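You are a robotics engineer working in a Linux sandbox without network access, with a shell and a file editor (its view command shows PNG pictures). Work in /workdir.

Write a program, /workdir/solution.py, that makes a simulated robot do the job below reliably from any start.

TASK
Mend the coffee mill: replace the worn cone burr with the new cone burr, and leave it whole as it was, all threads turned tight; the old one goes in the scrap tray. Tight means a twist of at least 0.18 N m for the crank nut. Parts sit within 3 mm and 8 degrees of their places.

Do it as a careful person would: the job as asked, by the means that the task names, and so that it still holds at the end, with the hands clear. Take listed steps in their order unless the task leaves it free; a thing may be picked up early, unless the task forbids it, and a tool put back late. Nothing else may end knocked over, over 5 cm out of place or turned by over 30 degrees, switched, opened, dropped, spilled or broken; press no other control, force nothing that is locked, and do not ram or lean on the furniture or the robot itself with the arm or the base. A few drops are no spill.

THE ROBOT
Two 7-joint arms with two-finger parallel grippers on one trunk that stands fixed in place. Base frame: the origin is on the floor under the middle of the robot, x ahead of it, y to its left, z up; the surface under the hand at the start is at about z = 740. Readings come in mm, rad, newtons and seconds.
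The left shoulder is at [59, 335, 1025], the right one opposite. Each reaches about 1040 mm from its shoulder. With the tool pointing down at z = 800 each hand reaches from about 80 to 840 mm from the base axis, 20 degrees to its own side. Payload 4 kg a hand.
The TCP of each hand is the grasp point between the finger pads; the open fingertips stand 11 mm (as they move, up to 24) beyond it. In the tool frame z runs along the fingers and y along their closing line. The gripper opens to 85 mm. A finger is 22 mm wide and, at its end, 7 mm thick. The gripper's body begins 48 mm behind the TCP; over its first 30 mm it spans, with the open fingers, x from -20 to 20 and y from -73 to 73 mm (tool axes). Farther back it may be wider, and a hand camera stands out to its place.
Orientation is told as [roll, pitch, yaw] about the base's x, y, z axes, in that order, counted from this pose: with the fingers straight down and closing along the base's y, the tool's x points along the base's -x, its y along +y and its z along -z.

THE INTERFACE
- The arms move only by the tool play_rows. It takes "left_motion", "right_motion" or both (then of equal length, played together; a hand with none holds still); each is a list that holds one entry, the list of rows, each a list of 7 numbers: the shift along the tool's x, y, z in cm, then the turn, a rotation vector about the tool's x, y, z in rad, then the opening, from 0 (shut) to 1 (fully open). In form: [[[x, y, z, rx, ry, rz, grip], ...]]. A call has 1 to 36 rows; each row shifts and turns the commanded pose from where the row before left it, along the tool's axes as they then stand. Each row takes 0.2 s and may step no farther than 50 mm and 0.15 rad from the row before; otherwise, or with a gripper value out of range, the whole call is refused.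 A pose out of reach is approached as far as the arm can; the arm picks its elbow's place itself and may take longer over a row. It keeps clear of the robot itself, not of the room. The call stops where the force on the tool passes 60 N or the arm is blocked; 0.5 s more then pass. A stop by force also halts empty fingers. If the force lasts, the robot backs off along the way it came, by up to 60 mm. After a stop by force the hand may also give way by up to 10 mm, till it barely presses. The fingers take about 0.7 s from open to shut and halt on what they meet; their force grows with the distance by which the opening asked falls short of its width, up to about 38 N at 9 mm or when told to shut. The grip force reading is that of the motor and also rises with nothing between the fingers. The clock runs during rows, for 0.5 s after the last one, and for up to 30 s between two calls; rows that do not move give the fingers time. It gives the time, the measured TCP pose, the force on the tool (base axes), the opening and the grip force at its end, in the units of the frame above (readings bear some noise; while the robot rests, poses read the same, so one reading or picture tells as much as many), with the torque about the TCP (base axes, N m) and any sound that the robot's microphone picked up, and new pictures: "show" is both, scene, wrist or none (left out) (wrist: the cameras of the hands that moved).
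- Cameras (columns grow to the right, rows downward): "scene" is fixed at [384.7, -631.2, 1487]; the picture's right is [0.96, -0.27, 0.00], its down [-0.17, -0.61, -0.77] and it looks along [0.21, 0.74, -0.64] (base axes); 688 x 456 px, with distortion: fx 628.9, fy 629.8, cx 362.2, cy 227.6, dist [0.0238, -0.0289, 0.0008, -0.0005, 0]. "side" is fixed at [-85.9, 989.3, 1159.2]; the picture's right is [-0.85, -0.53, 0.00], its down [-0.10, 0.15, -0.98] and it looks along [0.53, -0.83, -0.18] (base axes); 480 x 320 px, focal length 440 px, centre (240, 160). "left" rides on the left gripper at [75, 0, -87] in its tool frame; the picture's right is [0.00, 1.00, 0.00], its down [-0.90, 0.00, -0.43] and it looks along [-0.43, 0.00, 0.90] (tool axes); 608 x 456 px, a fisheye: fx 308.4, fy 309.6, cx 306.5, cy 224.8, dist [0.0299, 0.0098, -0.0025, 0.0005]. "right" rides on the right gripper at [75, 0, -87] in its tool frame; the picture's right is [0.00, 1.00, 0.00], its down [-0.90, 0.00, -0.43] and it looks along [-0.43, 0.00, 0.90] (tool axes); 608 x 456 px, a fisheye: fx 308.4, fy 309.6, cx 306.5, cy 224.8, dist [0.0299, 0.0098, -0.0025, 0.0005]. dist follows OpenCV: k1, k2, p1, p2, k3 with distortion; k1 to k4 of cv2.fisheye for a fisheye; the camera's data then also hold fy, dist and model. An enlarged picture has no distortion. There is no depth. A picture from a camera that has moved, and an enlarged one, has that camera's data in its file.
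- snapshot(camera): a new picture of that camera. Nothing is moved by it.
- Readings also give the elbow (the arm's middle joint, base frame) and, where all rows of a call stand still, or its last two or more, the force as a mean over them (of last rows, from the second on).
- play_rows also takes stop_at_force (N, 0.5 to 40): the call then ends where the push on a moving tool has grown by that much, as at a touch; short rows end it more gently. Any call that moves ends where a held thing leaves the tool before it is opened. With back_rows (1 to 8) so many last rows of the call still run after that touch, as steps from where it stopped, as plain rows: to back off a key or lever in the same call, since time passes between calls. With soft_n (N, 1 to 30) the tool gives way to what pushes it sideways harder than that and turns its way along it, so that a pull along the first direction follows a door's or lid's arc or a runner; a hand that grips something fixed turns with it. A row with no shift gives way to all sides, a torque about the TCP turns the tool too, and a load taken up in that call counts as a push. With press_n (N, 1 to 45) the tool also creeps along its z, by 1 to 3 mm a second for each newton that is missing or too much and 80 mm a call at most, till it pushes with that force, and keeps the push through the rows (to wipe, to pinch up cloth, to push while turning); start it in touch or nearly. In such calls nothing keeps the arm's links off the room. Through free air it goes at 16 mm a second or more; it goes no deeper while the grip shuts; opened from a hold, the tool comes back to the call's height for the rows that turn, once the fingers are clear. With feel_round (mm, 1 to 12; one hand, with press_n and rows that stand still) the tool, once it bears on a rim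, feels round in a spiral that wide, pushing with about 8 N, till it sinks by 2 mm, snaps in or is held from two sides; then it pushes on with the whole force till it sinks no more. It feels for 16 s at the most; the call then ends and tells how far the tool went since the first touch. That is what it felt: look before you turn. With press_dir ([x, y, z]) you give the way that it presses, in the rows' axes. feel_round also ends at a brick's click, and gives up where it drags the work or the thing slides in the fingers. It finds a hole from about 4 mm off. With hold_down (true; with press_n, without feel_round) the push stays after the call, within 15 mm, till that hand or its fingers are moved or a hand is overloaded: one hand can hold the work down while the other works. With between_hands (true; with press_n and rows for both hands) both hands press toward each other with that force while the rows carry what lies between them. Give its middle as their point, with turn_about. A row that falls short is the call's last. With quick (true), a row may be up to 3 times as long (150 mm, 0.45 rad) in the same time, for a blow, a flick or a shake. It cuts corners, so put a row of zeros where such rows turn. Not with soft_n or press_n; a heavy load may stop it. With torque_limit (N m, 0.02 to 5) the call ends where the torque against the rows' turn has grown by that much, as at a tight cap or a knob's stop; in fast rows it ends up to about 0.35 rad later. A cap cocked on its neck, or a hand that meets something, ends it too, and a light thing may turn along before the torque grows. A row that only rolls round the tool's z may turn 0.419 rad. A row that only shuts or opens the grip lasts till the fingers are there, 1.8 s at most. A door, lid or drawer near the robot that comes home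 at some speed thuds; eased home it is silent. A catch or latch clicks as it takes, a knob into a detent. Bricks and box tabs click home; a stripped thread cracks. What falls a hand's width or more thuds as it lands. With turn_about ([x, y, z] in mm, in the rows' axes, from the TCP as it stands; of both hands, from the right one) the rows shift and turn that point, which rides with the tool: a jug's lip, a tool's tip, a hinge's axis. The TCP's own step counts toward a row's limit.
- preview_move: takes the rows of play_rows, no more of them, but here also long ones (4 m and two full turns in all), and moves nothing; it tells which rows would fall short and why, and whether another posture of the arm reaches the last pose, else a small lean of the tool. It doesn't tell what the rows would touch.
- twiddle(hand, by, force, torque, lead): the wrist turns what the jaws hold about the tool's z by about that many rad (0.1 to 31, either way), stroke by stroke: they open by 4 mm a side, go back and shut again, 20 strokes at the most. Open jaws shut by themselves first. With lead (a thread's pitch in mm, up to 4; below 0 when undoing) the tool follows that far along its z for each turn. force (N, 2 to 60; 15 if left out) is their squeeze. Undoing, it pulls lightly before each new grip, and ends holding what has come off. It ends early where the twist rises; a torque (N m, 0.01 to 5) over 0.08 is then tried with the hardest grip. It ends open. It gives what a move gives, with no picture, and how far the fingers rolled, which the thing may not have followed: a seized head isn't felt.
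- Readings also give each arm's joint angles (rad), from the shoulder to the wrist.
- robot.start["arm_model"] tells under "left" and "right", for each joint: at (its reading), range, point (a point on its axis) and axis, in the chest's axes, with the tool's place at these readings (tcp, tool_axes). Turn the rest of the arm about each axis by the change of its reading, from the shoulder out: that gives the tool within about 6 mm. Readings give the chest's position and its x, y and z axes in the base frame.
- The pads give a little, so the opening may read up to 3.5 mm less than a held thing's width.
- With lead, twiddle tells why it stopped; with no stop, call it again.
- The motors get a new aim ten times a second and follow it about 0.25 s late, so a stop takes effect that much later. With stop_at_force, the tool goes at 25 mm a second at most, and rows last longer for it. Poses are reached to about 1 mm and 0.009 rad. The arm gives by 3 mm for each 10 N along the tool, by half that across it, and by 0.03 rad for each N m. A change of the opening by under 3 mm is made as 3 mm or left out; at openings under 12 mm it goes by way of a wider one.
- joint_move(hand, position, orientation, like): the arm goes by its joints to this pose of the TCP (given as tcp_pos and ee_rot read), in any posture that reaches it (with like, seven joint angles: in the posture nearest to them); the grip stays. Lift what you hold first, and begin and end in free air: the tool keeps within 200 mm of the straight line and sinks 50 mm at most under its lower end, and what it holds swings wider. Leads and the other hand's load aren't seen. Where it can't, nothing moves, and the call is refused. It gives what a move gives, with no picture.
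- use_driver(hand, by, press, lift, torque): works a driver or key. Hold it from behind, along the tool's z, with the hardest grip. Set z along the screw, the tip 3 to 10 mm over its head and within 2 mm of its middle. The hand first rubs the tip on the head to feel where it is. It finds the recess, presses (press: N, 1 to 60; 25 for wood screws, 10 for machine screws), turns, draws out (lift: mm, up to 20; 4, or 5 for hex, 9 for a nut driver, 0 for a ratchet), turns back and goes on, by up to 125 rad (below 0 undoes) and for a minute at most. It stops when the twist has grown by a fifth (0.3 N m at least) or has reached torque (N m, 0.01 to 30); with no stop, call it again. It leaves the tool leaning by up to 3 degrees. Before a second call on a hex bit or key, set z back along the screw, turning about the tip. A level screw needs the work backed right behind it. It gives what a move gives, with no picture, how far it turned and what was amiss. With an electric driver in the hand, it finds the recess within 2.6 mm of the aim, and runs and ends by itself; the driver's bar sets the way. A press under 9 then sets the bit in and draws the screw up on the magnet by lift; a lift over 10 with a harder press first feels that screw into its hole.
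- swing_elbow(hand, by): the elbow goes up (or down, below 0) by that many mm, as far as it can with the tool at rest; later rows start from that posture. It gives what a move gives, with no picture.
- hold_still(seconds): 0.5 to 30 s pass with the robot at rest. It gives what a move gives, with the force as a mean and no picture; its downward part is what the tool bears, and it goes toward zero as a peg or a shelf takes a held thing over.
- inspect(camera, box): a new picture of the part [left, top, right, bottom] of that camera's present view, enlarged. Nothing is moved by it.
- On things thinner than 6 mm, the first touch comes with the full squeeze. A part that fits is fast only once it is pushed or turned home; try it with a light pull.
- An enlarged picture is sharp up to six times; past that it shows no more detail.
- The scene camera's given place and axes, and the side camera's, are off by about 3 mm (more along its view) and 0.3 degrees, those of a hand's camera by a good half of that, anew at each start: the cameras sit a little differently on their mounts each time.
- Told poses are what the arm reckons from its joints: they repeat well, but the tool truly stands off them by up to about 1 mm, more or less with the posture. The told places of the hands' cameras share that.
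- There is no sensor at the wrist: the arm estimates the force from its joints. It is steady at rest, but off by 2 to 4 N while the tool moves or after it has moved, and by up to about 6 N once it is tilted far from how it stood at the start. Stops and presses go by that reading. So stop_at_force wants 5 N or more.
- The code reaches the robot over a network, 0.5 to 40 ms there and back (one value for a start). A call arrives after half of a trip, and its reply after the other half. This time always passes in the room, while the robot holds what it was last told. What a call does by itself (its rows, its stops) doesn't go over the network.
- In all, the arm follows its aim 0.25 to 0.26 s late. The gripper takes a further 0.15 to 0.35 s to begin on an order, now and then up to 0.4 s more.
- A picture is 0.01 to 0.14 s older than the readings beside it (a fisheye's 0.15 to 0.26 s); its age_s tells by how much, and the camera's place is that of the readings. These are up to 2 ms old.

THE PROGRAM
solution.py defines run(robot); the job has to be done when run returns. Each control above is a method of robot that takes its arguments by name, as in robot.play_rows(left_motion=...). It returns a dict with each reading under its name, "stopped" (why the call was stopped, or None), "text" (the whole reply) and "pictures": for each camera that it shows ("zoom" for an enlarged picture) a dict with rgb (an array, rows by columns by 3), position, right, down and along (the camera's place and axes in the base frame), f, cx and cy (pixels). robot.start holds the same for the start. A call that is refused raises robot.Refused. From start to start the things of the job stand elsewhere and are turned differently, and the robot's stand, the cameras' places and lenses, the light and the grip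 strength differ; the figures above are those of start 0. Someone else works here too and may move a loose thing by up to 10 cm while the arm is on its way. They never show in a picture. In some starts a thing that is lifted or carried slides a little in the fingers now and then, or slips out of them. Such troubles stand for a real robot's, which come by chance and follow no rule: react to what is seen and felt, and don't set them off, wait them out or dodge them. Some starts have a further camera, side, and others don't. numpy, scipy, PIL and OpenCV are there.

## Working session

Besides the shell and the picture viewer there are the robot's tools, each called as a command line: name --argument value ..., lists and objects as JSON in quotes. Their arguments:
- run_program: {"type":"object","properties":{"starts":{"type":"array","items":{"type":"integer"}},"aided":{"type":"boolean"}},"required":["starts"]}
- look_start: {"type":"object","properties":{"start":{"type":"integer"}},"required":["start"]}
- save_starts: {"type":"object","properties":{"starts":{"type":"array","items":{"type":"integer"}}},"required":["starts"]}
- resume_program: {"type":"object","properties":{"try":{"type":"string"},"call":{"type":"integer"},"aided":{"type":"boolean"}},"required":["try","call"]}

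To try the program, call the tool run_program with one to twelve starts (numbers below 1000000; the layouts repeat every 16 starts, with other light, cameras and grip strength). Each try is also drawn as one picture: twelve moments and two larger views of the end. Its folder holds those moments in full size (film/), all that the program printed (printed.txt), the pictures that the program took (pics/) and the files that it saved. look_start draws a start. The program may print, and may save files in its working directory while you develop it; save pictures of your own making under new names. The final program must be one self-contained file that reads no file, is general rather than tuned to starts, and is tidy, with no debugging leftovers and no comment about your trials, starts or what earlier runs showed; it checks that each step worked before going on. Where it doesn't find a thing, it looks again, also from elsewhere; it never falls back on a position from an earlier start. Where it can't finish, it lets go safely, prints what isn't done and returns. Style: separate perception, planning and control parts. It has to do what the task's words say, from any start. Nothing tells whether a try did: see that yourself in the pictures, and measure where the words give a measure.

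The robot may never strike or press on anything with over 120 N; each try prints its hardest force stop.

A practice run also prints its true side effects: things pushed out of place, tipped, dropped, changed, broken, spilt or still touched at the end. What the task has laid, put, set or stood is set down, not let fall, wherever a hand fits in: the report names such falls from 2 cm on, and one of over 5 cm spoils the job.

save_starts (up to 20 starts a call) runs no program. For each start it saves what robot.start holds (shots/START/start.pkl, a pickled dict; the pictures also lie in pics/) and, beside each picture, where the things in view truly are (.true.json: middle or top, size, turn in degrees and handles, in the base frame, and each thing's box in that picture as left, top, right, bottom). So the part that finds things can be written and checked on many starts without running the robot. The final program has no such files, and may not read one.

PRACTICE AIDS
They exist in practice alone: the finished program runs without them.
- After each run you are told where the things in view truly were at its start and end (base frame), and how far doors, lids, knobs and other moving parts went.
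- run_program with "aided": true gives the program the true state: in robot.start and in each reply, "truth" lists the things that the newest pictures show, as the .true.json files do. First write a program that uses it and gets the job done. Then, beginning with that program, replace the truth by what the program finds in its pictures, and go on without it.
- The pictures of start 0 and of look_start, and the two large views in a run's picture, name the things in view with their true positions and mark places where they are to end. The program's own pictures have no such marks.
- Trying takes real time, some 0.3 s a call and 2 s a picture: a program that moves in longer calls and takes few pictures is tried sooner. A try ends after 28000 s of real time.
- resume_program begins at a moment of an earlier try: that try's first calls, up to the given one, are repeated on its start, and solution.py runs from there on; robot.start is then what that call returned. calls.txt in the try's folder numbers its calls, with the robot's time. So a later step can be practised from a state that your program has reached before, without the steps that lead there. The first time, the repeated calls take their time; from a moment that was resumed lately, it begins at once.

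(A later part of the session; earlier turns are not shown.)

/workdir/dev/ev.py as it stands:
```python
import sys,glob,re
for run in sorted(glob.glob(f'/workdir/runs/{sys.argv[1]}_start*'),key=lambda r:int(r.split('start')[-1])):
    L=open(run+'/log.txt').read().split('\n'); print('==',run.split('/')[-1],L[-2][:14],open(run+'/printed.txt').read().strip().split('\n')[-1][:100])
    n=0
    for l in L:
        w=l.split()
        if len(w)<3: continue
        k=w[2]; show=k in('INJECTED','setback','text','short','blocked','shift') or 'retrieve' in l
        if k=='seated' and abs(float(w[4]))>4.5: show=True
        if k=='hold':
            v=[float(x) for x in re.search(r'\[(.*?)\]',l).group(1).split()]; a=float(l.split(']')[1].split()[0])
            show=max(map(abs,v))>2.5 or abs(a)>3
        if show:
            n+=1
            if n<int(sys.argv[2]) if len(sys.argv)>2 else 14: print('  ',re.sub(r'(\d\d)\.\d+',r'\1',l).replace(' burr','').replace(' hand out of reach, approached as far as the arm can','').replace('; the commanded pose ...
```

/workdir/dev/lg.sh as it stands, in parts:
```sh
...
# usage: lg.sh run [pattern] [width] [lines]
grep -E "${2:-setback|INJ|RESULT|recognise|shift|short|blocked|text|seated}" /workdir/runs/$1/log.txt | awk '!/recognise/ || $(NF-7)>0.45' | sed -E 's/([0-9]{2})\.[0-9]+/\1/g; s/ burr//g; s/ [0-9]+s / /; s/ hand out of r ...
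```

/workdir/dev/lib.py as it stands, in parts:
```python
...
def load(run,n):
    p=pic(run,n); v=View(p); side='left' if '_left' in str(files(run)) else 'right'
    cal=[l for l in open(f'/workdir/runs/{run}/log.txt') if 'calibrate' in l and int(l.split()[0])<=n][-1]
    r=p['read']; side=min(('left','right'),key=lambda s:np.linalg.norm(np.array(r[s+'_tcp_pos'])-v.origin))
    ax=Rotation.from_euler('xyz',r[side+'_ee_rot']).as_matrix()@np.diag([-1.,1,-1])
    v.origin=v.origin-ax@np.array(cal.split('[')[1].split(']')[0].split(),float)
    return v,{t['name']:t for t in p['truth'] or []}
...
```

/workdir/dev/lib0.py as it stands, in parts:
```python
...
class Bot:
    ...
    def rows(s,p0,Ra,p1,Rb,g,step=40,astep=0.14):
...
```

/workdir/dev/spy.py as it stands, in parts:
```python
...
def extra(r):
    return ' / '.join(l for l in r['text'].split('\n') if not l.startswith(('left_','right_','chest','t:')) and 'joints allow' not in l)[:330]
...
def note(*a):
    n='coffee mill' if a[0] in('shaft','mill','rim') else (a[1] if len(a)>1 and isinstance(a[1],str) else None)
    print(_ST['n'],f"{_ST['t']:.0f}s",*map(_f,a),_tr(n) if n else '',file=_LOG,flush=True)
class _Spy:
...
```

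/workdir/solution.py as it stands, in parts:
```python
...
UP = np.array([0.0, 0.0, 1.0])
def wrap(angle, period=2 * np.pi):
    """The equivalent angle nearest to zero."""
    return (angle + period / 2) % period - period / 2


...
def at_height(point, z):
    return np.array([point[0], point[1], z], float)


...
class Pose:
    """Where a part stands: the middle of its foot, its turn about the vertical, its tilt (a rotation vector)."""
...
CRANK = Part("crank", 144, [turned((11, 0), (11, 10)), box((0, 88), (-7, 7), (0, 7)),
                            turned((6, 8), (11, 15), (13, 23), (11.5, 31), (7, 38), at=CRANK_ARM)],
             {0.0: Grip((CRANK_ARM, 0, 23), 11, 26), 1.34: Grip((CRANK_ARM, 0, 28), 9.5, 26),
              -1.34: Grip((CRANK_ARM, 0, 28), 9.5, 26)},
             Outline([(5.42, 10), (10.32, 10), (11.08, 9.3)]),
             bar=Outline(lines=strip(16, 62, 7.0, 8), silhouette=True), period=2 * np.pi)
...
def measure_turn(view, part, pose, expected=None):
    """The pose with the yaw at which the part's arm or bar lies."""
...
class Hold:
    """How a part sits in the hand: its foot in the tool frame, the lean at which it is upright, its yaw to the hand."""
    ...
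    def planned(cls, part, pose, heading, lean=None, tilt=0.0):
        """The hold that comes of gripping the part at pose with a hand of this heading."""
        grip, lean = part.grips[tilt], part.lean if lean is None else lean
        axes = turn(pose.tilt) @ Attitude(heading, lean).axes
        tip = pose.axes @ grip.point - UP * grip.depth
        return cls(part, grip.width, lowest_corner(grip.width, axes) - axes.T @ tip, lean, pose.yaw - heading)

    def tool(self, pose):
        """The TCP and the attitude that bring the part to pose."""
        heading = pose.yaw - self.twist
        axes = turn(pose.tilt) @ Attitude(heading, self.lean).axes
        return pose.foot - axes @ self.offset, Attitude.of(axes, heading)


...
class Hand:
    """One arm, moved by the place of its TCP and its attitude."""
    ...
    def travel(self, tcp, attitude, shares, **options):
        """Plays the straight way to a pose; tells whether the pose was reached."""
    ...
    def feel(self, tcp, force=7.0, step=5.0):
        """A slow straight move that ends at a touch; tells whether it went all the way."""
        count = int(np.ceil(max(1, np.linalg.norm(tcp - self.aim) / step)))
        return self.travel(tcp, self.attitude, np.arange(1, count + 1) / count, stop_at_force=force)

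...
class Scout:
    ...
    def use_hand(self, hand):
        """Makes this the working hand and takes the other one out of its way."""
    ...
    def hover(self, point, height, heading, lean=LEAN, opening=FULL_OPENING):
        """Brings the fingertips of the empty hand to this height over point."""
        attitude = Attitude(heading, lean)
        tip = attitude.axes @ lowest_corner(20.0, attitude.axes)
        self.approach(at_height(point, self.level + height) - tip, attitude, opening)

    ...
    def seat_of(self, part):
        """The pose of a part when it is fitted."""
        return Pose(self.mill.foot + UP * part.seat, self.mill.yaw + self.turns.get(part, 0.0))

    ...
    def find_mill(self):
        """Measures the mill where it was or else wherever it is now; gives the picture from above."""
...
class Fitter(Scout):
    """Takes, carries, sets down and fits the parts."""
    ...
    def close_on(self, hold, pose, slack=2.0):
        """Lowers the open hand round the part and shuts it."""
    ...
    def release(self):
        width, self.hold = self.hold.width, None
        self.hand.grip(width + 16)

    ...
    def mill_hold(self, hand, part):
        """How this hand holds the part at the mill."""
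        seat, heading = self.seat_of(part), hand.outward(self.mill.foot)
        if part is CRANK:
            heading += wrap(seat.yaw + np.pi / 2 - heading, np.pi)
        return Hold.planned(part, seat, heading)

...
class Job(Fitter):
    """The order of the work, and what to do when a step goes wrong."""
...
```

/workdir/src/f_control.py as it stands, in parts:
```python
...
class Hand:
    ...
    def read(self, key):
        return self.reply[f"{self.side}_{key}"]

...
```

```bash
cd /workdir; python3 dev/ev.py 043 30; for r in runs/043_*; do grep -A4 "check_tray" $r/log.txt | grep recognise | cut -c1-170; done
```

```text
== 043_start55 434 1200s end  The mill is mended.
   42 116s blocked [657 -4.50 928] [-0.40 -0.40 -4.45]  [-0.90 -0.20 -8.00] 
   203 599s text feel_round the right tool went since the first touch: [0.3, -0.5, -4.6] / stopped in row 3 (right hand): it sank and bears again, or is 
   251 680s hold crank [-2.26 -0.17 14] 1.09  <T 667 -49 z887 y-77 t10>
   251 680s setback crank the crank did not go down to its seat  <T 667 -49 z887 y-77 t10>
   279 752s STEP crank retrieve  <T 397 8 z740 y-31 t0>
   341 838s setback crank nut the crank nut is not between the fingers  <T 446 -102 z740 y-71 t0>
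   348 853s STEP crank nut retrieve  <T 457 -187 z740 y-72 t0>
   373 879s shift crank nut right [452 -182 768] [-0.37 0.66 -0.00] False 66  <T 457 -187 z740 y-72 t0>
== 043_start56 312 963s end  The mill is mended.
== 043_start57 345 1047s end  The mill is mended.
   62 328s blocked [686 18 934] [-0.10 0.40 -5.60]  [-1.30 0.30 -7.40] 
   94 398s hold crank [0.70 -0.00 -3.61] -1.24  <T 685 -22 z913 y-92 t1>
   178 554s setback new cone the new cone is not between the fingers  <T 481 177 z740 y88 t0>
   184 567s STEP new cone retrieve  <T 473 124 z740 y94 t0>
   239 655s text feel_round the left tool went since the first touch: [-0.8, 1.3, -5.4] / stopped in row 3 (left hand): it sank and bears again, or is he
== 043_start58 371 1128s end  The mill is mended.
   96 406s hold crank [0.86 0.01 -2.58] -0.73  <T 662 52 z914 y-82 t1>
   252 695s setback crank the crank is not between the fingers  <T 363 91 z740 y-45 t0>
   259 718s STEP crank retrieve  <T 327 51 z740 y-80 t0>
   282 764s shift crank right [338 12 777] [0.18 -0.60 -0.00] False 62  <T 327 51 z740 y-80 t0>
== 043_start59 337 1028s end  The mill is mended.
   251 679s hold crank [-1.63 0.03 8.31] 2.11  <T 696 -127 z882 y-99 t4>
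   251 679s setback crank the crank did not go down to its seat  <T 696 -127 z882 y-99 t4>
== 043_start60 345 1049s end  The mill is mended.
   264 707s setback crank nut the crank nut is not between the fingers  <T 553 -4 z740 y-71 t0>
   271 722s STEP crank nut retrieve  <T 608 72 z740 y-68 t0>
   287 738s shift crank nut right [603 70 767] [0.43 0.66 -0.00] False 5.25  <T 608 72 z740 y-68 t0>
== 043_start61 303 960s end  The mill is mended.
   206 597s text feel_round the left tool went since the first touch: [-2.2, 0.7, -6.1] / stopped in row 3 (left hand): it sank and bears again, or is he
== 043_start62 316 1036s end  The mill is mended.
   208 655s text feel_round the right tool went since the first touch: [0.3, 1.0, -4.4] / stopped in row 3 (right hand): it sank and bears again, or is h
431 1195s recognise worn cone burr [518.18 109.10 743.73] [517.05 110.24 743.73] 0.00 0.00 0.88 1.79  <T 518 107 z744 y-67 t0>
310 960s recognise worn cone burr [517.75 104.09 743.50] [518.88 104.66 743.50] 0.00 0.00 0.89 1.80  <T 517 105 z744 y-91 t0>
343 1043s recognise worn cone burr [552.89 88.86 743.52] [552.32 88.86 743.52] 0.00 0.00 0.92 1.74  <T 553 90 z744 y-94 t0>
369 1125s recognise worn cone burr [517.76 104.43 743.50] [517.19 104.99 743.50] 0.00 0.00 0.88 1.81  <T 518 105 z744 y-86 t0>
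335 1024s recognise worn cone burr [529.69 -73.87 744.02] [530.25 -72.74 744.02] 0.00 0.00 0.89 1.67  <T 528 -73 z744 y-93 t0>
343 1046s recognise worn cone burr [528.34 -120.44 743.09] [528.34 -120.44 743.09] 0.00 0.00 0.90 1.70  <T 528 -120 z744 y-86 t0>
301 956s recognise worn cone burr [485.87 0.45 742.84] [485.31 1.01 742.84] 0.00 0.00 0.89 1.73  <T 486 0 z744 y-108 t0>
314 1032s recognise worn cone burr [504.52 -3.37 743.45] [504.52 -3.37 743.45] 0.00 0.00 0.91 1.86  <T 504 -4 z744 y-78 t0>
```

```bash
cd /workdir; python3 - <<'EOF'
import glob,pickle,re,numpy as np
for run in sorted(glob.glob('runs/04[13]_start*')):
    L=open(run+'/log.txt').read().split('\n')
    n_nut=[int(l.split()[0]) for l in L if 'STEP crank nut put_on' in l]
    first=None; rows=[]
    for f in sorted(glob.glob(run+'/cam*.pkl')):
        n=int(f[-7:-4]); T={t['name']:t for t in pickle.load(open(f,'rb'))['truth'] or []}
        if 'mill crank' in T and 'coffee mill' in T:
            c=T['mill crank']
            if first is None: first=c
            rows.append((n,c))
    before=[c for n,c in rows if n<=n_nut[-1]][-1]; end=rows[-1][1]
    f=lambda c:f"dyaw {c['yaw']-first['yaw']:5.1f} d {np.round(np.subtract(c['centre'],first['centre']),1)} tilt {c.get('tilt')}"
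    print(run[5:],f(before),'|',f(end),[l.split('<')[0].split('seated')[1] for l in L if 'seated crank' in l])
print(first)
EOF
```

```text
041_start39 dyaw   3.0 d [ 3. -1. -5.] tilt 8 | dyaw  -4.0 d [-3.  0.  0.] tilt 0 [' crank -4.17  ']
041_start40 dyaw   4.0 d [ 3. -1. -4.] tilt 8 | dyaw  -4.0 d [-2.  1.  0.] tilt 0 [' crank -3.21  ']
041_start41 dyaw   2.0 d [ 1. -2. -5.] tilt 8 | dyaw  -4.0 d [-2.  0.  0.] tilt 0 [' crank -3.27  ']
041_start42 dyaw   0.0 d [ 0. -2. -5.] tilt 9 | dyaw  -4.0 d [-3.  0.  0.] tilt 0 [' crank -3.50  ']
041_start43 dyaw   2.0 d [ 1. -2. -5.] tilt 8 | dyaw  -2.0 d [-1.  1.  0.] tilt 0 [' crank -2.16  ']
041_start44 dyaw   3.0 d [ 2. -1. -5.] tilt 8 | dyaw  -4.0 d [-3.  1.  0.] tilt 0 [' crank -4.08  ']
041_start45 dyaw   1.0 d [ 1. -2. -5.] tilt 9 | dyaw  -5.0 d [-2.  0.  0.] tilt 0 [' crank -3.96  ']
041_start46 dyaw   1.0 d [ 0. -1. -5.] tilt 9 | dyaw  -3.0 d [-2.  1.  0.] tilt 0 [' crank -2.90  ']
041_start47 dyaw   3.0 d [ 2. -2. -5.] tilt 8 | dyaw  -3.0 d [-2.  0.  0.] tilt 0 [' crank -2.72  ']
041_start48 dyaw   1.0 d [ 1. -2. -5.] tilt 9 | dyaw  -3.0 d [-2. -1.  0.] tilt 0 [' crank -3.27  ']
041_start49 dyaw   6.0 d [ 1. -4. -4.] tilt 7 | dyaw  -4.0 d [-1.  2.  0.] tilt 0 [' crank -3.92  ']
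041_start50 dyaw   3.0 d [ 2.  0. -4.] tilt 8 | dyaw  -4.0 d [-3.  0.  0.] tilt 0 [' crank -3.50  ']
043_start55 dyaw   1.0 d [ 1. -1. -5.] tilt 9 | dyaw  -3.0 d [-2.  0.  0.] tilt 0 [' crank -3.19  ']
043_start56 dyaw   3.0 d [ 3. -2. -5.] tilt 8 | dyaw  -4.0 d [-2.  1.  0.] tilt 0 [' crank -3.04  ']
043_start57 dyaw   0.0 d [ 0. -2. -5.] tilt 9 | dyaw  -4.0 d [-3.  1.  0.] tilt 0 [' crank -3.94  ']
043_start58 dyaw   0.0 d [ 0. -2. -5.] tilt 9 | dyaw  -4.0 d [-2.  0.  0.] tilt 0 [' crank -2.82  ']
043_start59 dyaw   2.0 d [ 1. -2. -5.] tilt 9 | dyaw  -3.0 d [-2.  1.  0.] tilt 0 [' crank -3.05  ']
043_start60 dyaw   2.0 d [ 1. -1. -5.] tilt 8 | dyaw  -4.0 d [-3.  0.  0.] tilt 0 [' crank -3.81  ']
043_start61 dyaw   1.0 d [ 1. -2. -5.] tilt 9 | dyaw  -4.0 d [-1.  1.  0.] tilt 0 [' crank -2.77  ']
043_start62 dyaw   5.0 d [ 3. -1. -4.] tilt 8 | dyaw  -3.0 d [-2.  1.  0.] tilt 0 [' crank -2.82  ']
{'name': 'mill crank', 'centre': [662.0, -54.0, 903.0], 'size': [106.0, 26.0, 38.0], 'yaw': -88.0, 'tilt': 0, 'foot_top_z': [884.0, 922.0]}
```

View /workdir/runs/043_start57/film.png

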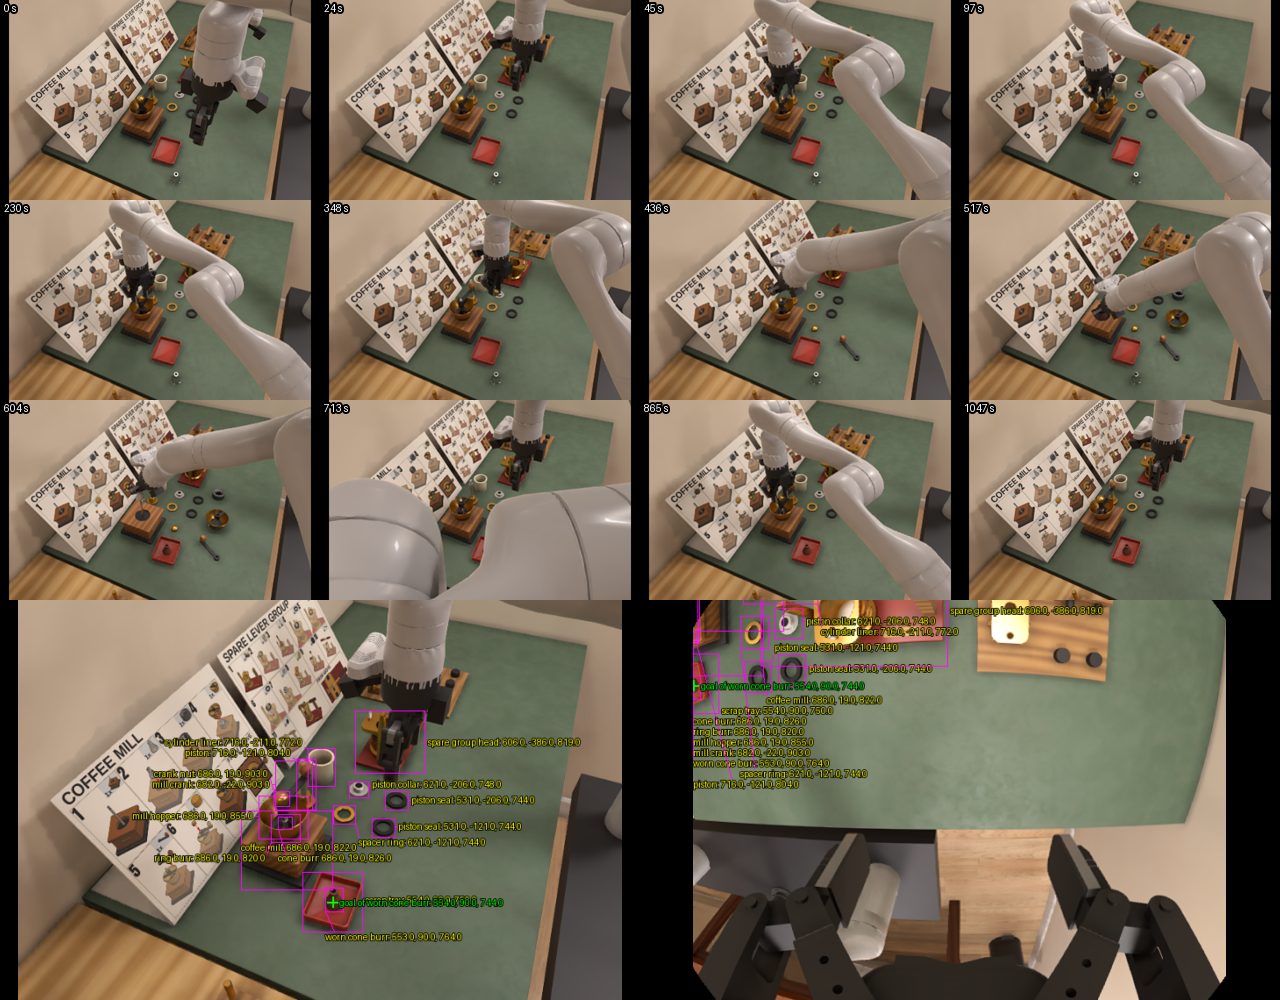

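```bash
cd /workdir; cat > dev/x7.py <<'EOF'

_LEADS=[0,8,12,16]
_tw=Hand.twiddle
def _twiddle(self,**o):
    r=_tw(self,**o)
    self.robot.snapshot(camera='scene'); note('CR','crank',o['by'],r[0]); note('NU','crank nut')
    return r
Hand.twiddle=_twiddle
_init=Fitter.__init__
def _i(self,robot):
    _init(self,robot)
    m=[t for t in robot.start['truth'] if t['name']=='coffee mill'][0]['centre']
    key={657:0,652:8,686:12,656:16}.get(int(round(m[0])),8)
    self.crank_lead=np.radians(key); note('LEAD',float(key))
Fitter.__init__=_i
Job.check_turn=lambda self,view,part:note("seated", part.name, np.degrees(wrap(measure_turn(view, part, self.seat_of(part)).yaw - self.seat_of(part).yaw, part.period)))
EOF
cat src/[a-g]_*.py dev/spy.py dev/x7.py > solution.py
```

```text
(no output)
```

run_program --starts '[55,56,57,58]' --aided true

```text
start 55: the program ran to its end; ended at 1107 s after 387 calls; force stops 0; side effects: none; picture: runs/044_start55/film.png
truly, at the start (base frame, mm): coffee mill middle [657.0, -6.0, 822.0], turned -82.0 degrees; cone burr middle [480.0, -37.0, 760.0], turned -96.0 degrees; ring burr middle [657.0, -6.0, 820.0], turned -82.0 degrees; mill hopper middle [657.0, -6.0, 855.0], turned -82.0 degrees; mill crank middle [663.0, -48.0, 903.0], turned -82.0 degrees; crank nut middle [657.0, -6.0, 903.0], turned -82.0 degrees; worn cone burr middle [657.0, -6.0, 826.0], turned -82.0 degrees; scrap tray top [516.0, 104.0, 744.0], turned -90.0 degrees; valve needle middle [611.0, 281.0, 798.0], turned -90.0 degrees; scrap tray middle [516.0, 104.0, 750.0], turned -90.0 degrees; upper post middle [611.0, 328.0, 811.0], turned -90.0 degrees; piston seal middle [531.0, -171.0, 744.0], turned -90.0 degrees; tower shelf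 middle [421.0, 374.0, 760.0], turned -90.0 degrees; dome nut middle [341.0, 334.0, 749.0], turned -90.0 degrees; piston seal middle [531.0, -256.0, 744.0], turned -90.0 degrees; upper post middle [611.0, 374.0, 811.0], turned -90.0 degrees
truly, at the end (base frame, mm): coffee mill middle [657.0, -6.0, 822.0], turned -82.0 degrees; cone burr middle [658.0, -6.0, 826.0], turned -102.0 degrees; ring burr middle [657.0, -7.0, 820.0], turned -82.0 degrees; mill hopper middle [658.0, -5.0, 855.0], turned -82.0 degrees; mill crank middle [660.0, -48.0, 903.0], turned -87.0 degrees; crank nut middle [657.0, -6.0, 903.0], turned -106.0 degrees; worn cone burr middle [519.0, 106.0, 764.0], turned -68.0 degrees; scrap tray top [516.0, 104.0, 744.0], turned -90.0 degrees; scrap tray middle [516.0, 104.0, 750.0], turned -90.0 degrees; piston seal middle [531.0, -171.0, 744.0], turned -90.0 degrees; lower post middle [611.0, 466.0, 818.0], turned -90.0 degrees; lower post middle [611.0, 420.0, 818.0], turned -90.0 degrees; spacer ring middle [621.0, -171.0, 744.0], turned -90.0 degrees; tower shelf middle [421.0, 374.0, 760.0], turned -90.0 degrees; dome nut middle [341.0, 414.0, 749.0], turned -90.0 degrees; upper post middle [611.0, 374.0, 811.0], turned -90.0 degrees
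Setback with the crank: the crank did not go down to its seat.
The mill is mended.

start 56: the program ran to its end; ended at 950 s after 311 calls; force stops 0; side effects: none; picture: runs/044_start56/film.png
truly, at the start (base frame, mm): coffee mill middle [652.0, 83.0, 822.0], turned -94.0 degrees; cone burr middle [446.0, -40.0, 760.0], turned -13.0 degrees; ring burr middle [652.0, 83.0, 820.0], turned -94.0 degrees; mill hopper middle [652.0, 83.0, 855.0], turned -94.0 degrees; mill crank middle [648.0, 41.0, 903.0], turned -94.0 degrees; crank nut middle [652.0, 83.0, 903.0], turned -94.0 degrees; worn cone burr middle [652.0, 83.0, 826.0], turned -94.0 degrees; scrap tray top [516.0, 104.0, 744.0], turned -90.0 degrees; piston seal middle [531.0, -171.0, 744.0], turned -90.0 degrees; spacer ring middle [621.0, -171.0, 744.0], turned -90.0 degrees; piston seal middle [531.0, -256.0, 744.0], turned -90.0 degrees; scrap tray middle [516.0, 104.0, 750.0], turned -90.0 degrees; piston middle [716.0, -171.0, 804.0], turned -90.0 degrees; piston collar middle [621.0, -256.0, 748.0], turned -90.0 degrees; valve needle middle [611.0, 281.0, 798.0], turned -90.0 degrees; upper post middle [611.0, 328.0, 811.0], turned -90.0 degrees
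truly, at the end (base frame, mm): coffee mill middle [652.0, 83.0, 822.0], turned -94.0 degrees; cone burr middle [652.0, 83.0, 826.0], turned 2.0 degrees; ring burr middle [652.0, 83.0, 820.0], turned -100.0 degrees; mill hopper middle [652.0, 83.0, 855.0], turned -95.0 degrees; mill crank middle [646.0, 42.0, 903.0], turned -98.0 degrees; crank nut middle [652.0, 83.0, 903.0], turned -125.0 degrees; worn cone burr middle [518.0, 105.0, 764.0], turned -95.0 degrees; scrap tray top [516.0, 104.0, 744.0], turned -90.0 degrees; scrap tray middle [516.0, 104.0, 750.0], turned -90.0 degrees; piston seal middle [531.0, -171.0, 744.0], turned -90.0 degrees; spacer ring middle [621.0, -171.0, 744.0], turned -90.0 degrees; valve needle middle [611.0, 281.0, 798.0], turned -90.0 degrees; spare group head middle [606.0, -436.0, 819.0], turned -90.0 degrees; piston middle [716.0, -171.0, 804.0], turned -90.0 degrees; piston seal middle [531.0, -256.0, 744.0], turned -90.0 degrees; piston collar middle [621.0, -256.0, 748.0], turned -90.0 degrees
The mill is mended.

start 57: the program ran to its end; ended at 1002 s after 320 calls; force stops 0; side effects: none; picture: runs/044_start57/film.png
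truly, at the start (base frame, mm): coffee mill middle [686.0, 19.0, 822.0], turned -91.0 degrees; cone burr middle [481.0, 177.0, 760.0], turned 88.0 degrees; ring burr middle [686.0, 19.0, 820.0], turned -91.0 degrees; mill hopper middle [686.0, 19.0, 855.0], turned -91.0 degrees; mill crank middle [685.0, -23.0, 903.0], turned -91.0 degrees; crank nut middle [686.0, 19.0, 903.0], turned -91.0 degrees; worn cone burr middle [686.0, 19.0, 826.0], turned -91.0 degrees; scrap tray top [554.0, 90.0, 744.0], turned 95.0 degrees; piston seal middle [531.0, -121.0, 744.0], turned -90.0 degrees; piston seal middle [531.0, -206.0, 744.0], turned -90.0 degrees; spacer ring middle [621.0, -121.0, 744.0], turned -90.0 degrees; piston collar middle [621.0, -206.0, 748.0], turned -90.0 degrees; piston middle [716.0, -121.0, 804.0], turned -90.0 degrees; valve needle middle [611.0, 331.0, 798.0], turned -90.0 degrees; scrap tray middle [554.0, 90.0, 750.0], turned 95.0 degrees; cylinder liner middle [716.0, -211.0, 772.0], turned -90.0 degrees
truly, at the end (base frame, mm): coffee mill middle [686.0, 19.0, 822.0], turned -91.0 degrees; cone burr middle [686.0, 19.0, 826.0], turned 41.0 degrees; ring burr middle [686.0, 19.0, 820.0], turned -92.0 degrees; mill hopper middle [686.0, 19.0, 855.0], turned -91.0 degrees; mill crank middle [682.0, -22.0, 903.0], turned -95.0 degrees; crank nut middle [686.0, 19.0, 903.0], turned -112.0 degrees; worn cone burr middle [555.0, 89.0, 764.0], turned -92.0 degrees; scrap tray top [554.0, 90.0, 744.0], turned 95.0 degrees; scrap tray middle [554.0, 90.0, 750.0], turned 95.0 degrees; piston seal middle [531.0, -121.0, 744.0], turned -90.0 degrees; spacer ring middle [621.0, -121.0, 744.0], turned -90.0 degrees; piston seal middle [531.0, -206.0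, 744.0], turned -90.0 degrees; piston middle [716.0, -121.0, 804.0], turned -90.0 degrees; piston collar middle [621.0, -206.0, 748.0], turned -90.0 degrees; spare group head middle [606.0, -386.0, 819.0], turned -90.0 degrees; cylinder liner middle [716.0, -211.0, 772.0], turned -90.0 degrees
The mill is mended.

start 58: the program ran to its end; ended at 1113 s after 333 calls; force stops 0; side effects: none; picture: runs/044_start58/film.png
truly, at the start (base frame, mm): coffee mill middle [656.0, 93.0, 822.0], turned -81.0 degrees; cone burr middle [473.0, -7.0, 760.0], turned -89.0 degrees; ring burr middle [656.0, 93.0, 820.0], turned -81.0 degrees; mill hopper middle [656.0, 93.0, 855.0], turned -81.0 degrees; mill crank middle [663.0, 52.0, 903.0], turned -81.0 degrees; crank nut middle [656.0, 93.0, 903.0], turned -81.0 degrees; worn cone burr middle [656.0, 93.0, 826.0], turned -81.0 degrees; scrap tray top [516.0, 104.0, 744.0], turned -90.0 degrees; valve needle middle [611.0, 281.0, 798.0], turned -90.0 degrees; tower shelf middle [421.0, 374.0, 760.0], turned -90.0 degrees; dome nut middle [341.0, 334.0, 749.0], turned -90.0 degrees; upper post middle [611.0, 328.0, 811.0], turned -90.0 degrees; tower shelf middle [511.0, 374.0, 760.0], turned -90.0 degrees; upper post middle [611.0, 374.0, 811.0], turned -90.0 degrees; shelf rest middle [466.0, 374.0, 747.0], turned -90.0 degrees; scrap tray middle [516.0, 104.0, 750.0], turned -90.0 degrees
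truly, at the end (base frame, mm): coffee mill middle [656.0, 93.0, 822.0], turned -81.0 degrees; cone burr middle [657.0, 93.0, 826.0], turned -72.0 degrees; ring burr middle [656.0, 93.0, 820.0], turned -78.0 degrees; mill hopper middle [656.0, 93.0, 855.0], turned -81.0 degrees; mill crank middle [680.0, 59.0, 903.0], turned -56.0 degrees; crank nut middle [656.0, 93.0, 903.0], turned 62.0 degrees; worn cone burr middle [516.0, 104.0, 764.0], turned -86.0 degrees; scrap tray top [516.0, 104.0, 744.0], turned -90.0 degrees; scrap tray middle [516.0, 104.0, 750.0], turned -90.0 degrees; piston seal middle [531.0, -171.0, 744.0], turned -90.0 degrees; spacer ring middle [621.0, -171.0, 744.0], turned -90.0 degrees; valve needle middle [611.0, 281.0, 798.0], turned -90.0 degrees; spare group head middle [606.0, -436.0, 819.0], turned -90.0 degrees; piston middle [716.0, -171.0, 804.0], turned -90.0 degrees; piston seal middle [531.0, -256.0, 744.0], turned -90.0 degrees; piston collar middle [621.0, -256.0, 748.0], turned -90.0 degrees
The mill is mended.
```

```bash
cd /workdir; for s in 55 56 57 58; do echo == $s; grep -E "LEAD| CR | NU |seated crank|STEP crank nut put_on|twiddle" runs/044_start$s/log.txt | awk '/STEP crank nut put_on/{p=1} p||/LEAD/' | sed -E 's/ the hand.*//; s/fingers rolled[^/]*//' | cut -c1-210; done; grep -l "" runs/044_start58/*.txt; grep -E "hold crank |lowered crank |centre crank " runs/044_start58/log.txt | cut -c1-140
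```

```text
== 55
0 0s LEAD 0.00 
332 810s STEP crank nut put_on  <T 445 -101 z740 y-72 t0>
348 868s twiddle [657.40 -4.70 927.00] 38.40 / strokes: 4 
349 868s CR crank 6.28 6.28  <T 663 -49 z871 y-82 t9>
349 868s NU crank nut  <T 657 -6 z900 y-78 t0>
351 902s twiddle [657.70 -4.70 925.50] 38.40 / strokes: 4 
352 902s CR crank 6.28 6.28  <T 663 -49 z871 y-82 t9>
352 902s NU crank nut  <T 657 -6 z899 y-77 t0>
354 936s twiddle [657.50 -4.80 924.80] 38.40 / strokes: 4 
355 936s CR crank 6.28 6.28  <T 663 -49 z871 y-82 t9>
355 936s NU crank nut  <T 657 -6 z898 y-77 t0>
357 971s twiddle [657.40 -4.80 924.20] 38.40 / strokes: 4 
358 971s CR crank 6.28 6.28  <T 663 -49 z872 y-83 t8>
358 971s NU crank nut  <T 657 -6 z896 y-76 t0>
360 1005s twiddle [657.40 -4.80 921.80] 38.40 / strokes: 4 
361 1005s CR crank 6.28 6.28  <T 661 -49 z878 y-86 t4>
361 1005s NU crank nut  <T 657 -6 z895 y-76 t0>
363 1040s twiddle [657.30 -4.70 920.70] 38.40 / strokes: 4 
364 1040s CR crank 6.28 6.28  <T 660 -48 z884 y-87 t0>
364 1040s NU crank nut  <T 657 -6 z894 y-76 t0>
366 1054s twiddle [658.20 -4.70 922.40] 38.40 / strokes: 2 / stopped: the twist at the wrist rose to the torque asked for 
367 1054s CR crank 6.28 0.19  <T 660 -48 z884 y-87 t0>
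367 1054s NU crank nut  <T 657 -6 z894 y-101 t0>
369 1070s twiddle [658.20 -3.40 921.60] 38.40 / strokes: 2 / stopped: the twist at the wrist rose to the torque asked for 
370 1070s CR crank 6.28 0.54  <T 660 -48 z884 y-87 t0>
370 1070s NU crank nut  <T 657 -6 z894 y-106 t0>
372 1084s twiddle [657.70 -4.70 921.30] 38.40 / strokes: 2 / stopped: the twist at the wrist rose to the torque asked for 
373 1084s CR crank 6.28 0.02  <T 660 -48 z884 y-87 t0>
373 1084s NU crank nut  <T 657 -6 z894 y-106 t0>
379 1093s seated crank -4.56  <T 660 -48 z884 y-87 t0>
== 56
0 0s LEAD 8.00 
260 673s STEP crank nut put_on  <T 554 -38 z740 y-110 t0>
276 728s twiddle [651.70 82.30 927.40] 38.50 / strokes: 4 
277 728s CR crank 6.28 6.28  <T 648 39 z871 y-94 t9>
277 728s NU crank nut  <T 652 83 z900 y-100 t0>
279 763s twiddle [651.80 82.50 926.10] 38.50 / strokes: 4 
280 763s CR crank 6.28 6.28  <T 648 39 z871 y-94 t9>
280 763s NU crank nut  <T 652 83 z899 y-99 t0>
282 797s twiddle [652.00 82.30 925.30] 38.50 / strokes: 4 
283 797s CR crank 6.28 6.28  <T 648 39 z871 y-94 t9>
283 797s NU crank nut  <T 652 83 z898 y-98 t0>
285 831s twiddle [652.30 82.30 922.90] 38.50 / strokes: 4 
286 831s CR crank 6.28 6.28  <T 648 40 z873 y-95 t7>
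286 831s NU crank nut  <T 652 83 z896 y-98 t0>
288 866s twiddle [651.80 82.20 922.80] 38.50 / strokes: 4 
289 866s CR crank 6.28 6.28  <T 646 41 z878 y-98 t4>
289 866s NU crank nut  <T 652 83 z895 y-98 t0>
291 900s twiddle [651.70 82.00 921.20] 38.50 / strokes: 4 
292 900s CR crank 6.28 6.28  <T 646 42 z884 y-98 t0>
292 900s NU crank nut  <T 652 83 z894 y-98 t0>
294 914s twiddle [651.90 82.40 920.80] 38.50 / strokes: 2 / stopped: the twist at the wrist rose to the torque asked for 
295 914s CR crank 6.28 0.19  <T 646 42 z884 y-98 t0>
295 914s NU crank nut  <T 652 83 z894 y-122 t0>
297 930s twiddle [652.00 81.70 921.00] 39.60 / strokes: 2 / stopped: the twist at the wrist rose to the torque asked for 
298 930s CR crank 6.28 0.38  <T 646 42 z884 y-98 t0>
298 930s NU crank nut  <T 652 83 z894 y-125 t0>
304 938s seated crank -3.82  <T 646 42 z884 y-98 t0>
== 57
0 0s LEAD 12.00 
263 701s STEP crank nut put_on  <T 555 -17 z740 y-89 t0>
285 782s twiddle [685.30 18.50 927.20] 39.10 / strokes: 4 
286 782s CR crank 6.28 6.28  <T 685 -25 z871 y-91 t9>
286 782s NU crank nut  <T 686 19 z900 y-87 t0>
288 816s twiddle [685.50 18.70 925.30] 39.10 / strokes: 4 
289 816s CR crank 6.28 6.28  <T 685 -25 z871 y-91 t9>
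289 816s NU crank nut  <T 686 19 z899 y-87 t0>
291 851s twiddle [685.70 18.70 924.40] 39.10 / strokes: 4 
292 851s CR crank 6.28 6.28  <T 685 -25 z871 y-91 t9>
292 851s NU crank nut  <T 686 19 z898 y-87 t0>
294 884s twiddle [685.90 18.50 923.00] 39.10 / strokes: 4 
295 884s CR crank 6.28 6.28  <T 684 -24 z873 y-92 t7>
295 884s NU crank nut  <T 686 19 z896 y-86 t0>
297 919s twiddle [685.70 18.40 921.50] 39.10 / strokes: 4 
298 919s CR crank 6.28 6.28  <T 683 -23 z879 y-95 t4>
298 919s NU crank nut  <T 686 19 z895 y-86 t0>
300 953s twiddle [685.90 18.50 922.00] 39.10 / strokes: 4 
301 953s CR crank 6.28 6.28  <T 682 -22 z884 y-95 t0>
301 953s NU crank nut  <T 686 19 z894 y-85 t0>
303 968s twiddle [685.70 18.80 920.70] 39.70 / strokes: 2 / stopped: the twist at the wrist rose to the torque asked for 
304 968s CR crank 6.28 0.56  <T 682 -22 z884 y-95 t0>
304 968s NU crank nut  <T 686 19 z894 y-109 t0>
306 982s twiddle [685.60 18.80 921.50] 39.70 / strokes: 2 / stopped: the twist at the wrist rose to the torque asked for 
307 982s CR crank 6.28 0.04  <T 682 -22 z884 y-95 t0>
307 982s NU crank nut  <T 686 19 z894 y-112 t0>
313 990s seated crank -3.65  <T 682 -22 z884 y-95 t0>
== 58
0 0s LEAD 16.00 
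278 818s STEP crank nut put_on  <T 543 -3 z740 y86 t0>
298 894s twiddle [656.10 92.80 927.80] 38.70 / strokes: 4 
299 894s CR crank 6.28 6.28  <T 683 58 z872 y-53 t8>
299 894s NU crank nut  <T 656 93 z900 y92 t0>
301 928s twiddle [656.70 92.20 926.60] 38.70 / strokes: 4 
302 928s CR crank 6.28 6.28  <T 684 59 z871 y-51 t9>
302 928s NU crank nut  <T 656 93 z899 y92 t0>
304 962s twiddle [656.00 92.50 924.60] 38.70 / strokes: 4 
305 962s CR crank 6.28 6.28  <T 684 59 z871 y-51 t9>
305 962s NU crank nut  <T 656 93 z898 y93 t0>
307 997s twiddle [656.00 92.70 923.60] 38.70 / strokes: 4 
308 997s CR crank 6.28 6.28  <T 683 59 z873 y-52 t8>
308 997s NU crank nut  <T 656 93 z896 y92 t0>
310 1031s twiddle [655.90 92.50 922.20] 38.70 / strokes: 4 
311 1031s CR crank 6.28 6.28  <T 681 59 z878 y-55 t4>
311 1031s NU crank nut  <T 656 93 z895 y91 t0>
313 1065s twiddle [655.90 92.70 921.60] 38.70 / strokes: 4 
314 1065s CR crank 6.28 6.28  <T 680 59 z884 y-56 t0>
314 1065s NU crank nut  <T 656 93 z894 y90 t0>
316 1079s twiddle [656.50 91.90 921.40] 38.50 / strokes: 2 / stopped: the twist at the wrist rose to the torque asked for 
317 1079s CR crank 6.28 0.19  <T 680 59 z884 y-56 t0>
317 1079s NU crank nut  <T 656 93 z894 y64 t0>
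319 1094s twiddle [655.90 92.70 921.10] 39.50 / strokes: 2 / stopped: the twist at the wrist rose to the torque asked for 
320 1094s CR crank 6.28 0.31  <T 680 59 z884 y-56 t0>
320 1094s NU crank nut  <T 656 93 z894 y62 t0>
326 1102s seated crank 25.65  <T 680 59 z884 y-56 t0>
runs/044_start58/calls.txt
runs/044_start58/log.txt
runs/044_start58/printed.txt
87 459s hold crank nut [-0.00 -0.25 -1.05] 0.00  <T 656 93 z946 y-101 t0>
91 475s lowered crank nut 0.05 [-2.90 -0.90 0.10]  <T 656 93 z946 y-101 t0>
115 520s hold crank [0.27 -0.00 -1.88] 0.74  <T 663 53 z913 y-82 t1>
118 530s lowered crank -1.49 [3.10 -1.60 0.20]  <T 663 53 z913 y-82 t1>
267 804s hold crank [-0.18 0.00 0.73] -0.70  <T 648 44 z928 y-64 t0>
269 807s centre crank [-0.41 -0.04 0.00]  <T 648 44 z928 y-64 t0>
270 810s lowered crank 0.63 [0.50 0.30 0.40]  <T 648 44 z928 y-64 t0>
272 810s hold crank [-0.18 -0.00 0.27] 1.70  <T 675 56 z883 y-64 t0>
294 857s hold crank nut [-0.00 -0.38 -0.04] 0.00  <T 629 105 z928 y93 t0>
296 860s centre crank nut [0.04 -0.12 0.00]  <T 629 105 z928 y93 t0>
297 861s lowered crank nut 0.76 [-2.80 -0.50 1.70]  <T 629 105 z928 y93 t0>
```

```bash
cd /workdir; cat > dev/x8.py <<'EOF'

def _test(robot):
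    job=Job(robot)
    job.use_hand(job.hands[0])
    view=job.find_mill()
    def rep(tag):
        robot.snapshot(camera='scene'); note(tag,'crank'); note(tag,'crank nut'); note(tag,'coffee mill'); note(tag,'hopper')
    seat=Pose(job.mill.foot+UP*CRANK.seat,0)
    pose=measure_turn(view,CRANK,seat); job.turns[CRANK]=pose.yaw-job.mill.yaw
    rep('BEFORE')
    hand=job.hand
    hold=job.mill_hold(hand,CRANK)
    job.hover(job.mill.foot,195,pose.yaw-hold.twist,opening=hold.width+16)
    job.close_on(Hold.planned(CRANK,pose,pose.yaw-hold.twist),pose)
    rep('GRIPPED')
    r=robot.hold_still(seconds=0.6); note('F0',r[hand.side+'_wrist_force'])
    for k in range(1,5):
        tcp,att=job.hold.tool(Pose(pose.foot,pose.yaw+np.radians(k)))
        ok=hand.travel(tcp,att,np.array([0.5,1.0]),stop_at_force=8)
        note('F',float(k),ok,hand.tcp-tcp,hand.read('wrist_force'),hand.read('wrist_torque'),extra(hand.reply))
        rep('STEP')
    job.release(); hand.feel(at_height(hand.aim,job.level+215))
    view=job.find_mill(); measure_turn(view,CRANK,pose); rep('AFTER')
def run(robot):
    try: _test(_Spy(robot))
    finally: note('end')
EOF
cat src/[a-g]_*.py dev/spy.py dev/x8.py > solution.py; tail -3 runs/044_start56/calls.txt | cut -c1-200
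```

```text
309 946.2 s inspect
310 947.3 s play_rows
311 949.8 s play_rows
```

resume_program --try "044_start56" --call 311 --aided true

```text
start 56: the program ran to its end; ended at 983 s after 30 calls; force stops 0; side effects: none; picture: runs/045_start56/film.png
truly, at the start (base frame, mm): coffee mill middle [652.0, 83.0, 822.0], turned -94.0 degrees; cone burr middle [446.0, -40.0, 760.0], turned -13.0 degrees; ring burr middle [652.0, 83.0, 820.0], turned -94.0 degrees; mill hopper middle [652.0, 83.0, 855.0], turned -94.0 degrees; mill crank middle [648.0, 41.0, 903.0], turned -94.0 degrees; crank nut middle [652.0, 83.0, 903.0], turned -94.0 degrees; worn cone burr middle [652.0, 83.0, 826.0], turned -94.0 degrees; scrap tray top [516.0, 104.0, 744.0], turned -90.0 degrees; piston seal middle [531.0, -171.0, 744.0], turned -90.0 degrees; spacer ring middle [621.0, -171.0, 744.0], turned -90.0 degrees; piston seal middle [531.0, -256.0, 744.0], turned -90.0 degrees; scrap tray middle [516.0, 104.0, 750.0], turned -90.0 degrees; piston middle [716.0, -171.0, 804.0], turned -90.0 degrees; piston collar middle [621.0, -256.0, 748.0], turned -90.0 degrees; valve needle middle [611.0, 281.0, 798.0], turned -90.0 degrees; upper post middle [611.0, 328.0, 811.0], turned -90.0 degrees
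truly, at the end (base frame, mm): coffee mill middle [652.0, 83.0, 822.0], turned -94.0 degrees; cone burr middle [652.0, 83.0, 826.0], turned 2.0 degrees; ring burr middle [652.0, 83.0, 820.0], turned -100.0 degrees; mill hopper middle [652.0, 83.0, 855.0], turned -95.0 degrees; mill crank middle [648.0, 41.0, 903.0], turned -95.0 degrees; crank nut middle [652.0, 83.0, 903.0], turned -122.0 degrees; worn cone burr middle [518.0, 105.0, 764.0], turned -95.0 degrees; scrap tray top [516.0, 104.0, 744.0], turned -90.0 degrees; valve needle middle [611.0, 281.0, 798.0], turned -90.0 degrees; scrap tray middle [516.0, 104.0, 750.0], turned -90.0 degrees; mill leaflet middle [867.0, -13.0, 873.0], turned -90.0 degrees; upper post middle [611.0, 328.0, 811.0], turned -90.0 degrees; piston middle [716.0, -171.0, 804.0], turned -90.0 degrees; upper post middle [611.0, 374.0, 811.0], turned -90.0 degrees; spacer ring middle [621.0, -171.0, 744.0], turned -90.0 degrees; peg board middle [611.0, 374.0, 757.0], turned -90.0 degrees
```

```bash
cd /workdir; cut -c1-200 runs/045_start56/log.txt; grep -E "twiddle" runs/044_start56/log.txt | head -4 | cut -c1-250
```

```text
3 954s calibrate [-0.39 -1.45 0.53] 0.93 
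8 960s mill [652.47 81.92 739.96] 85.66 0.89 0.78  <T 652 83 z740 y-94 t0>
8 960s turn crank 261.68 0.92 0.75  <T 646 42 z884 y-98 t0>
9 960s BEFORE crank  <T 646 42 z884 y-98 t0>
9 960s BEFORE crank nut  <T 652 83 z894 y-125 t0>
9 960s BEFORE coffee mill  <T 652 83 z740 y-94 t0>
9 960s BEFORE hopper  <T 652 83 z826 y-95 t0>
13 968s grip crank 25.50 31.50 [-0.13 0.39 -0.29]  <T 646 42 z884 y-98 t0>
14 968s GRIPPED crank  <T 646 42 z884 y-98 t0>
14 968s GRIPPED crank nut  <T 652 83 z894 y-125 t0>
14 968s GRIPPED coffee mill  <T 652 83 z740 y-94 t0>
14 968s GRIPPED hopper  <T 652 83 z826 y-95 t0>
15 969s F0 [0.80 0.60 1.90] 
16 970s F 1.00 True [-0.89 0.47 0.30] [-1.40 1.90 1.50] [0.03 0.23 0.10]  
17 970s STEP crank  <T 646 42 z884 y-98 t0>
17 970s STEP crank nut  <T 652 83 z894 y-125 t0>
17 970s STEP coffee mill  <T 652 83 z740 y-94 t0>
17 970s STEP hopper  <T 652 83 z826 y-95 t0>
18 972s F 2.00 True [-1.50 0.44 0.50] [-4.20 2.20 4.00] [0.04 0.28 0.24]  
19 972s STEP crank  <T 647 41 z884 y-98 t0>
19 972s STEP crank nut  <T 652 83 z894 y-124 t0>
19 972s STEP coffee mill  <T 652 83 z740 y-94 t0>
19 972s STEP hopper  <T 652 83 z826 y-95 t0>
20 973s F 3.00 True [-1.41 0.59 0.30] [-7.80 3.70 4.80] [-0.11 0.38 0.43]  
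21 973s STEP crank  <T 647 41 z884 y-97 t0>
21 973s STEP crank nut  <T 652 83 z894 y-123 t0>
21 973s STEP coffee mill  <T 652 83 z740 y-94 t0>
21 973s STEP hopper  <T 652 83 z826 y-95 t0>
22 974s F 4.00 True [-0.93 0.41 0.10] [-7.50 3.80 3.90] [-0.18 0.35 0.50]  
23 974s STEP crank  <T 648 41 z884 y-95 t0>
23 974s STEP crank nut  <T 652 83 z894 y-122 t0>
23 974s STEP coffee mill  <T 652 83 z740 y-94 t0>
23 974s STEP hopper  <T 652 83 z826 y-95 t0>
29 983s mill [652.34 81.79 739.99] 85.71 0.90 0.79  <T 652 83 z740 y-94 t0>
29 983s turn crank 264.77 0.91 0.88  <T 648 41 z884 y-95 t0>
30 983s AFTER crank  <T 648 41 z884 y-95 t0>
30 983s AFTER crank nut  <T 652 83 z894 y-122 t0>
30 983s AFTER coffee mill  <T 652 83 z740 y-94 t0>
30 983s AFTER hopper  <T 652 83 z826 y-95 t0>
30 983s end 
34 93s twiddle [651.60 82.40 922.40] 38.50 fingers rolled: -6.283 / strokes: 4 
40 140s twiddle [651.80 82.20 923.90] 38.50 fingers rolled: -6.283 / strokes: 4 
46 187s twiddle [651.40 82.70 924.90] 38.50 fingers rolled: -6.283 / strokes: 4 
52 233s twiddle [651.60 82.60 925.90] 38.50 fingers rolled: -6.283 / strokes: 4 
```

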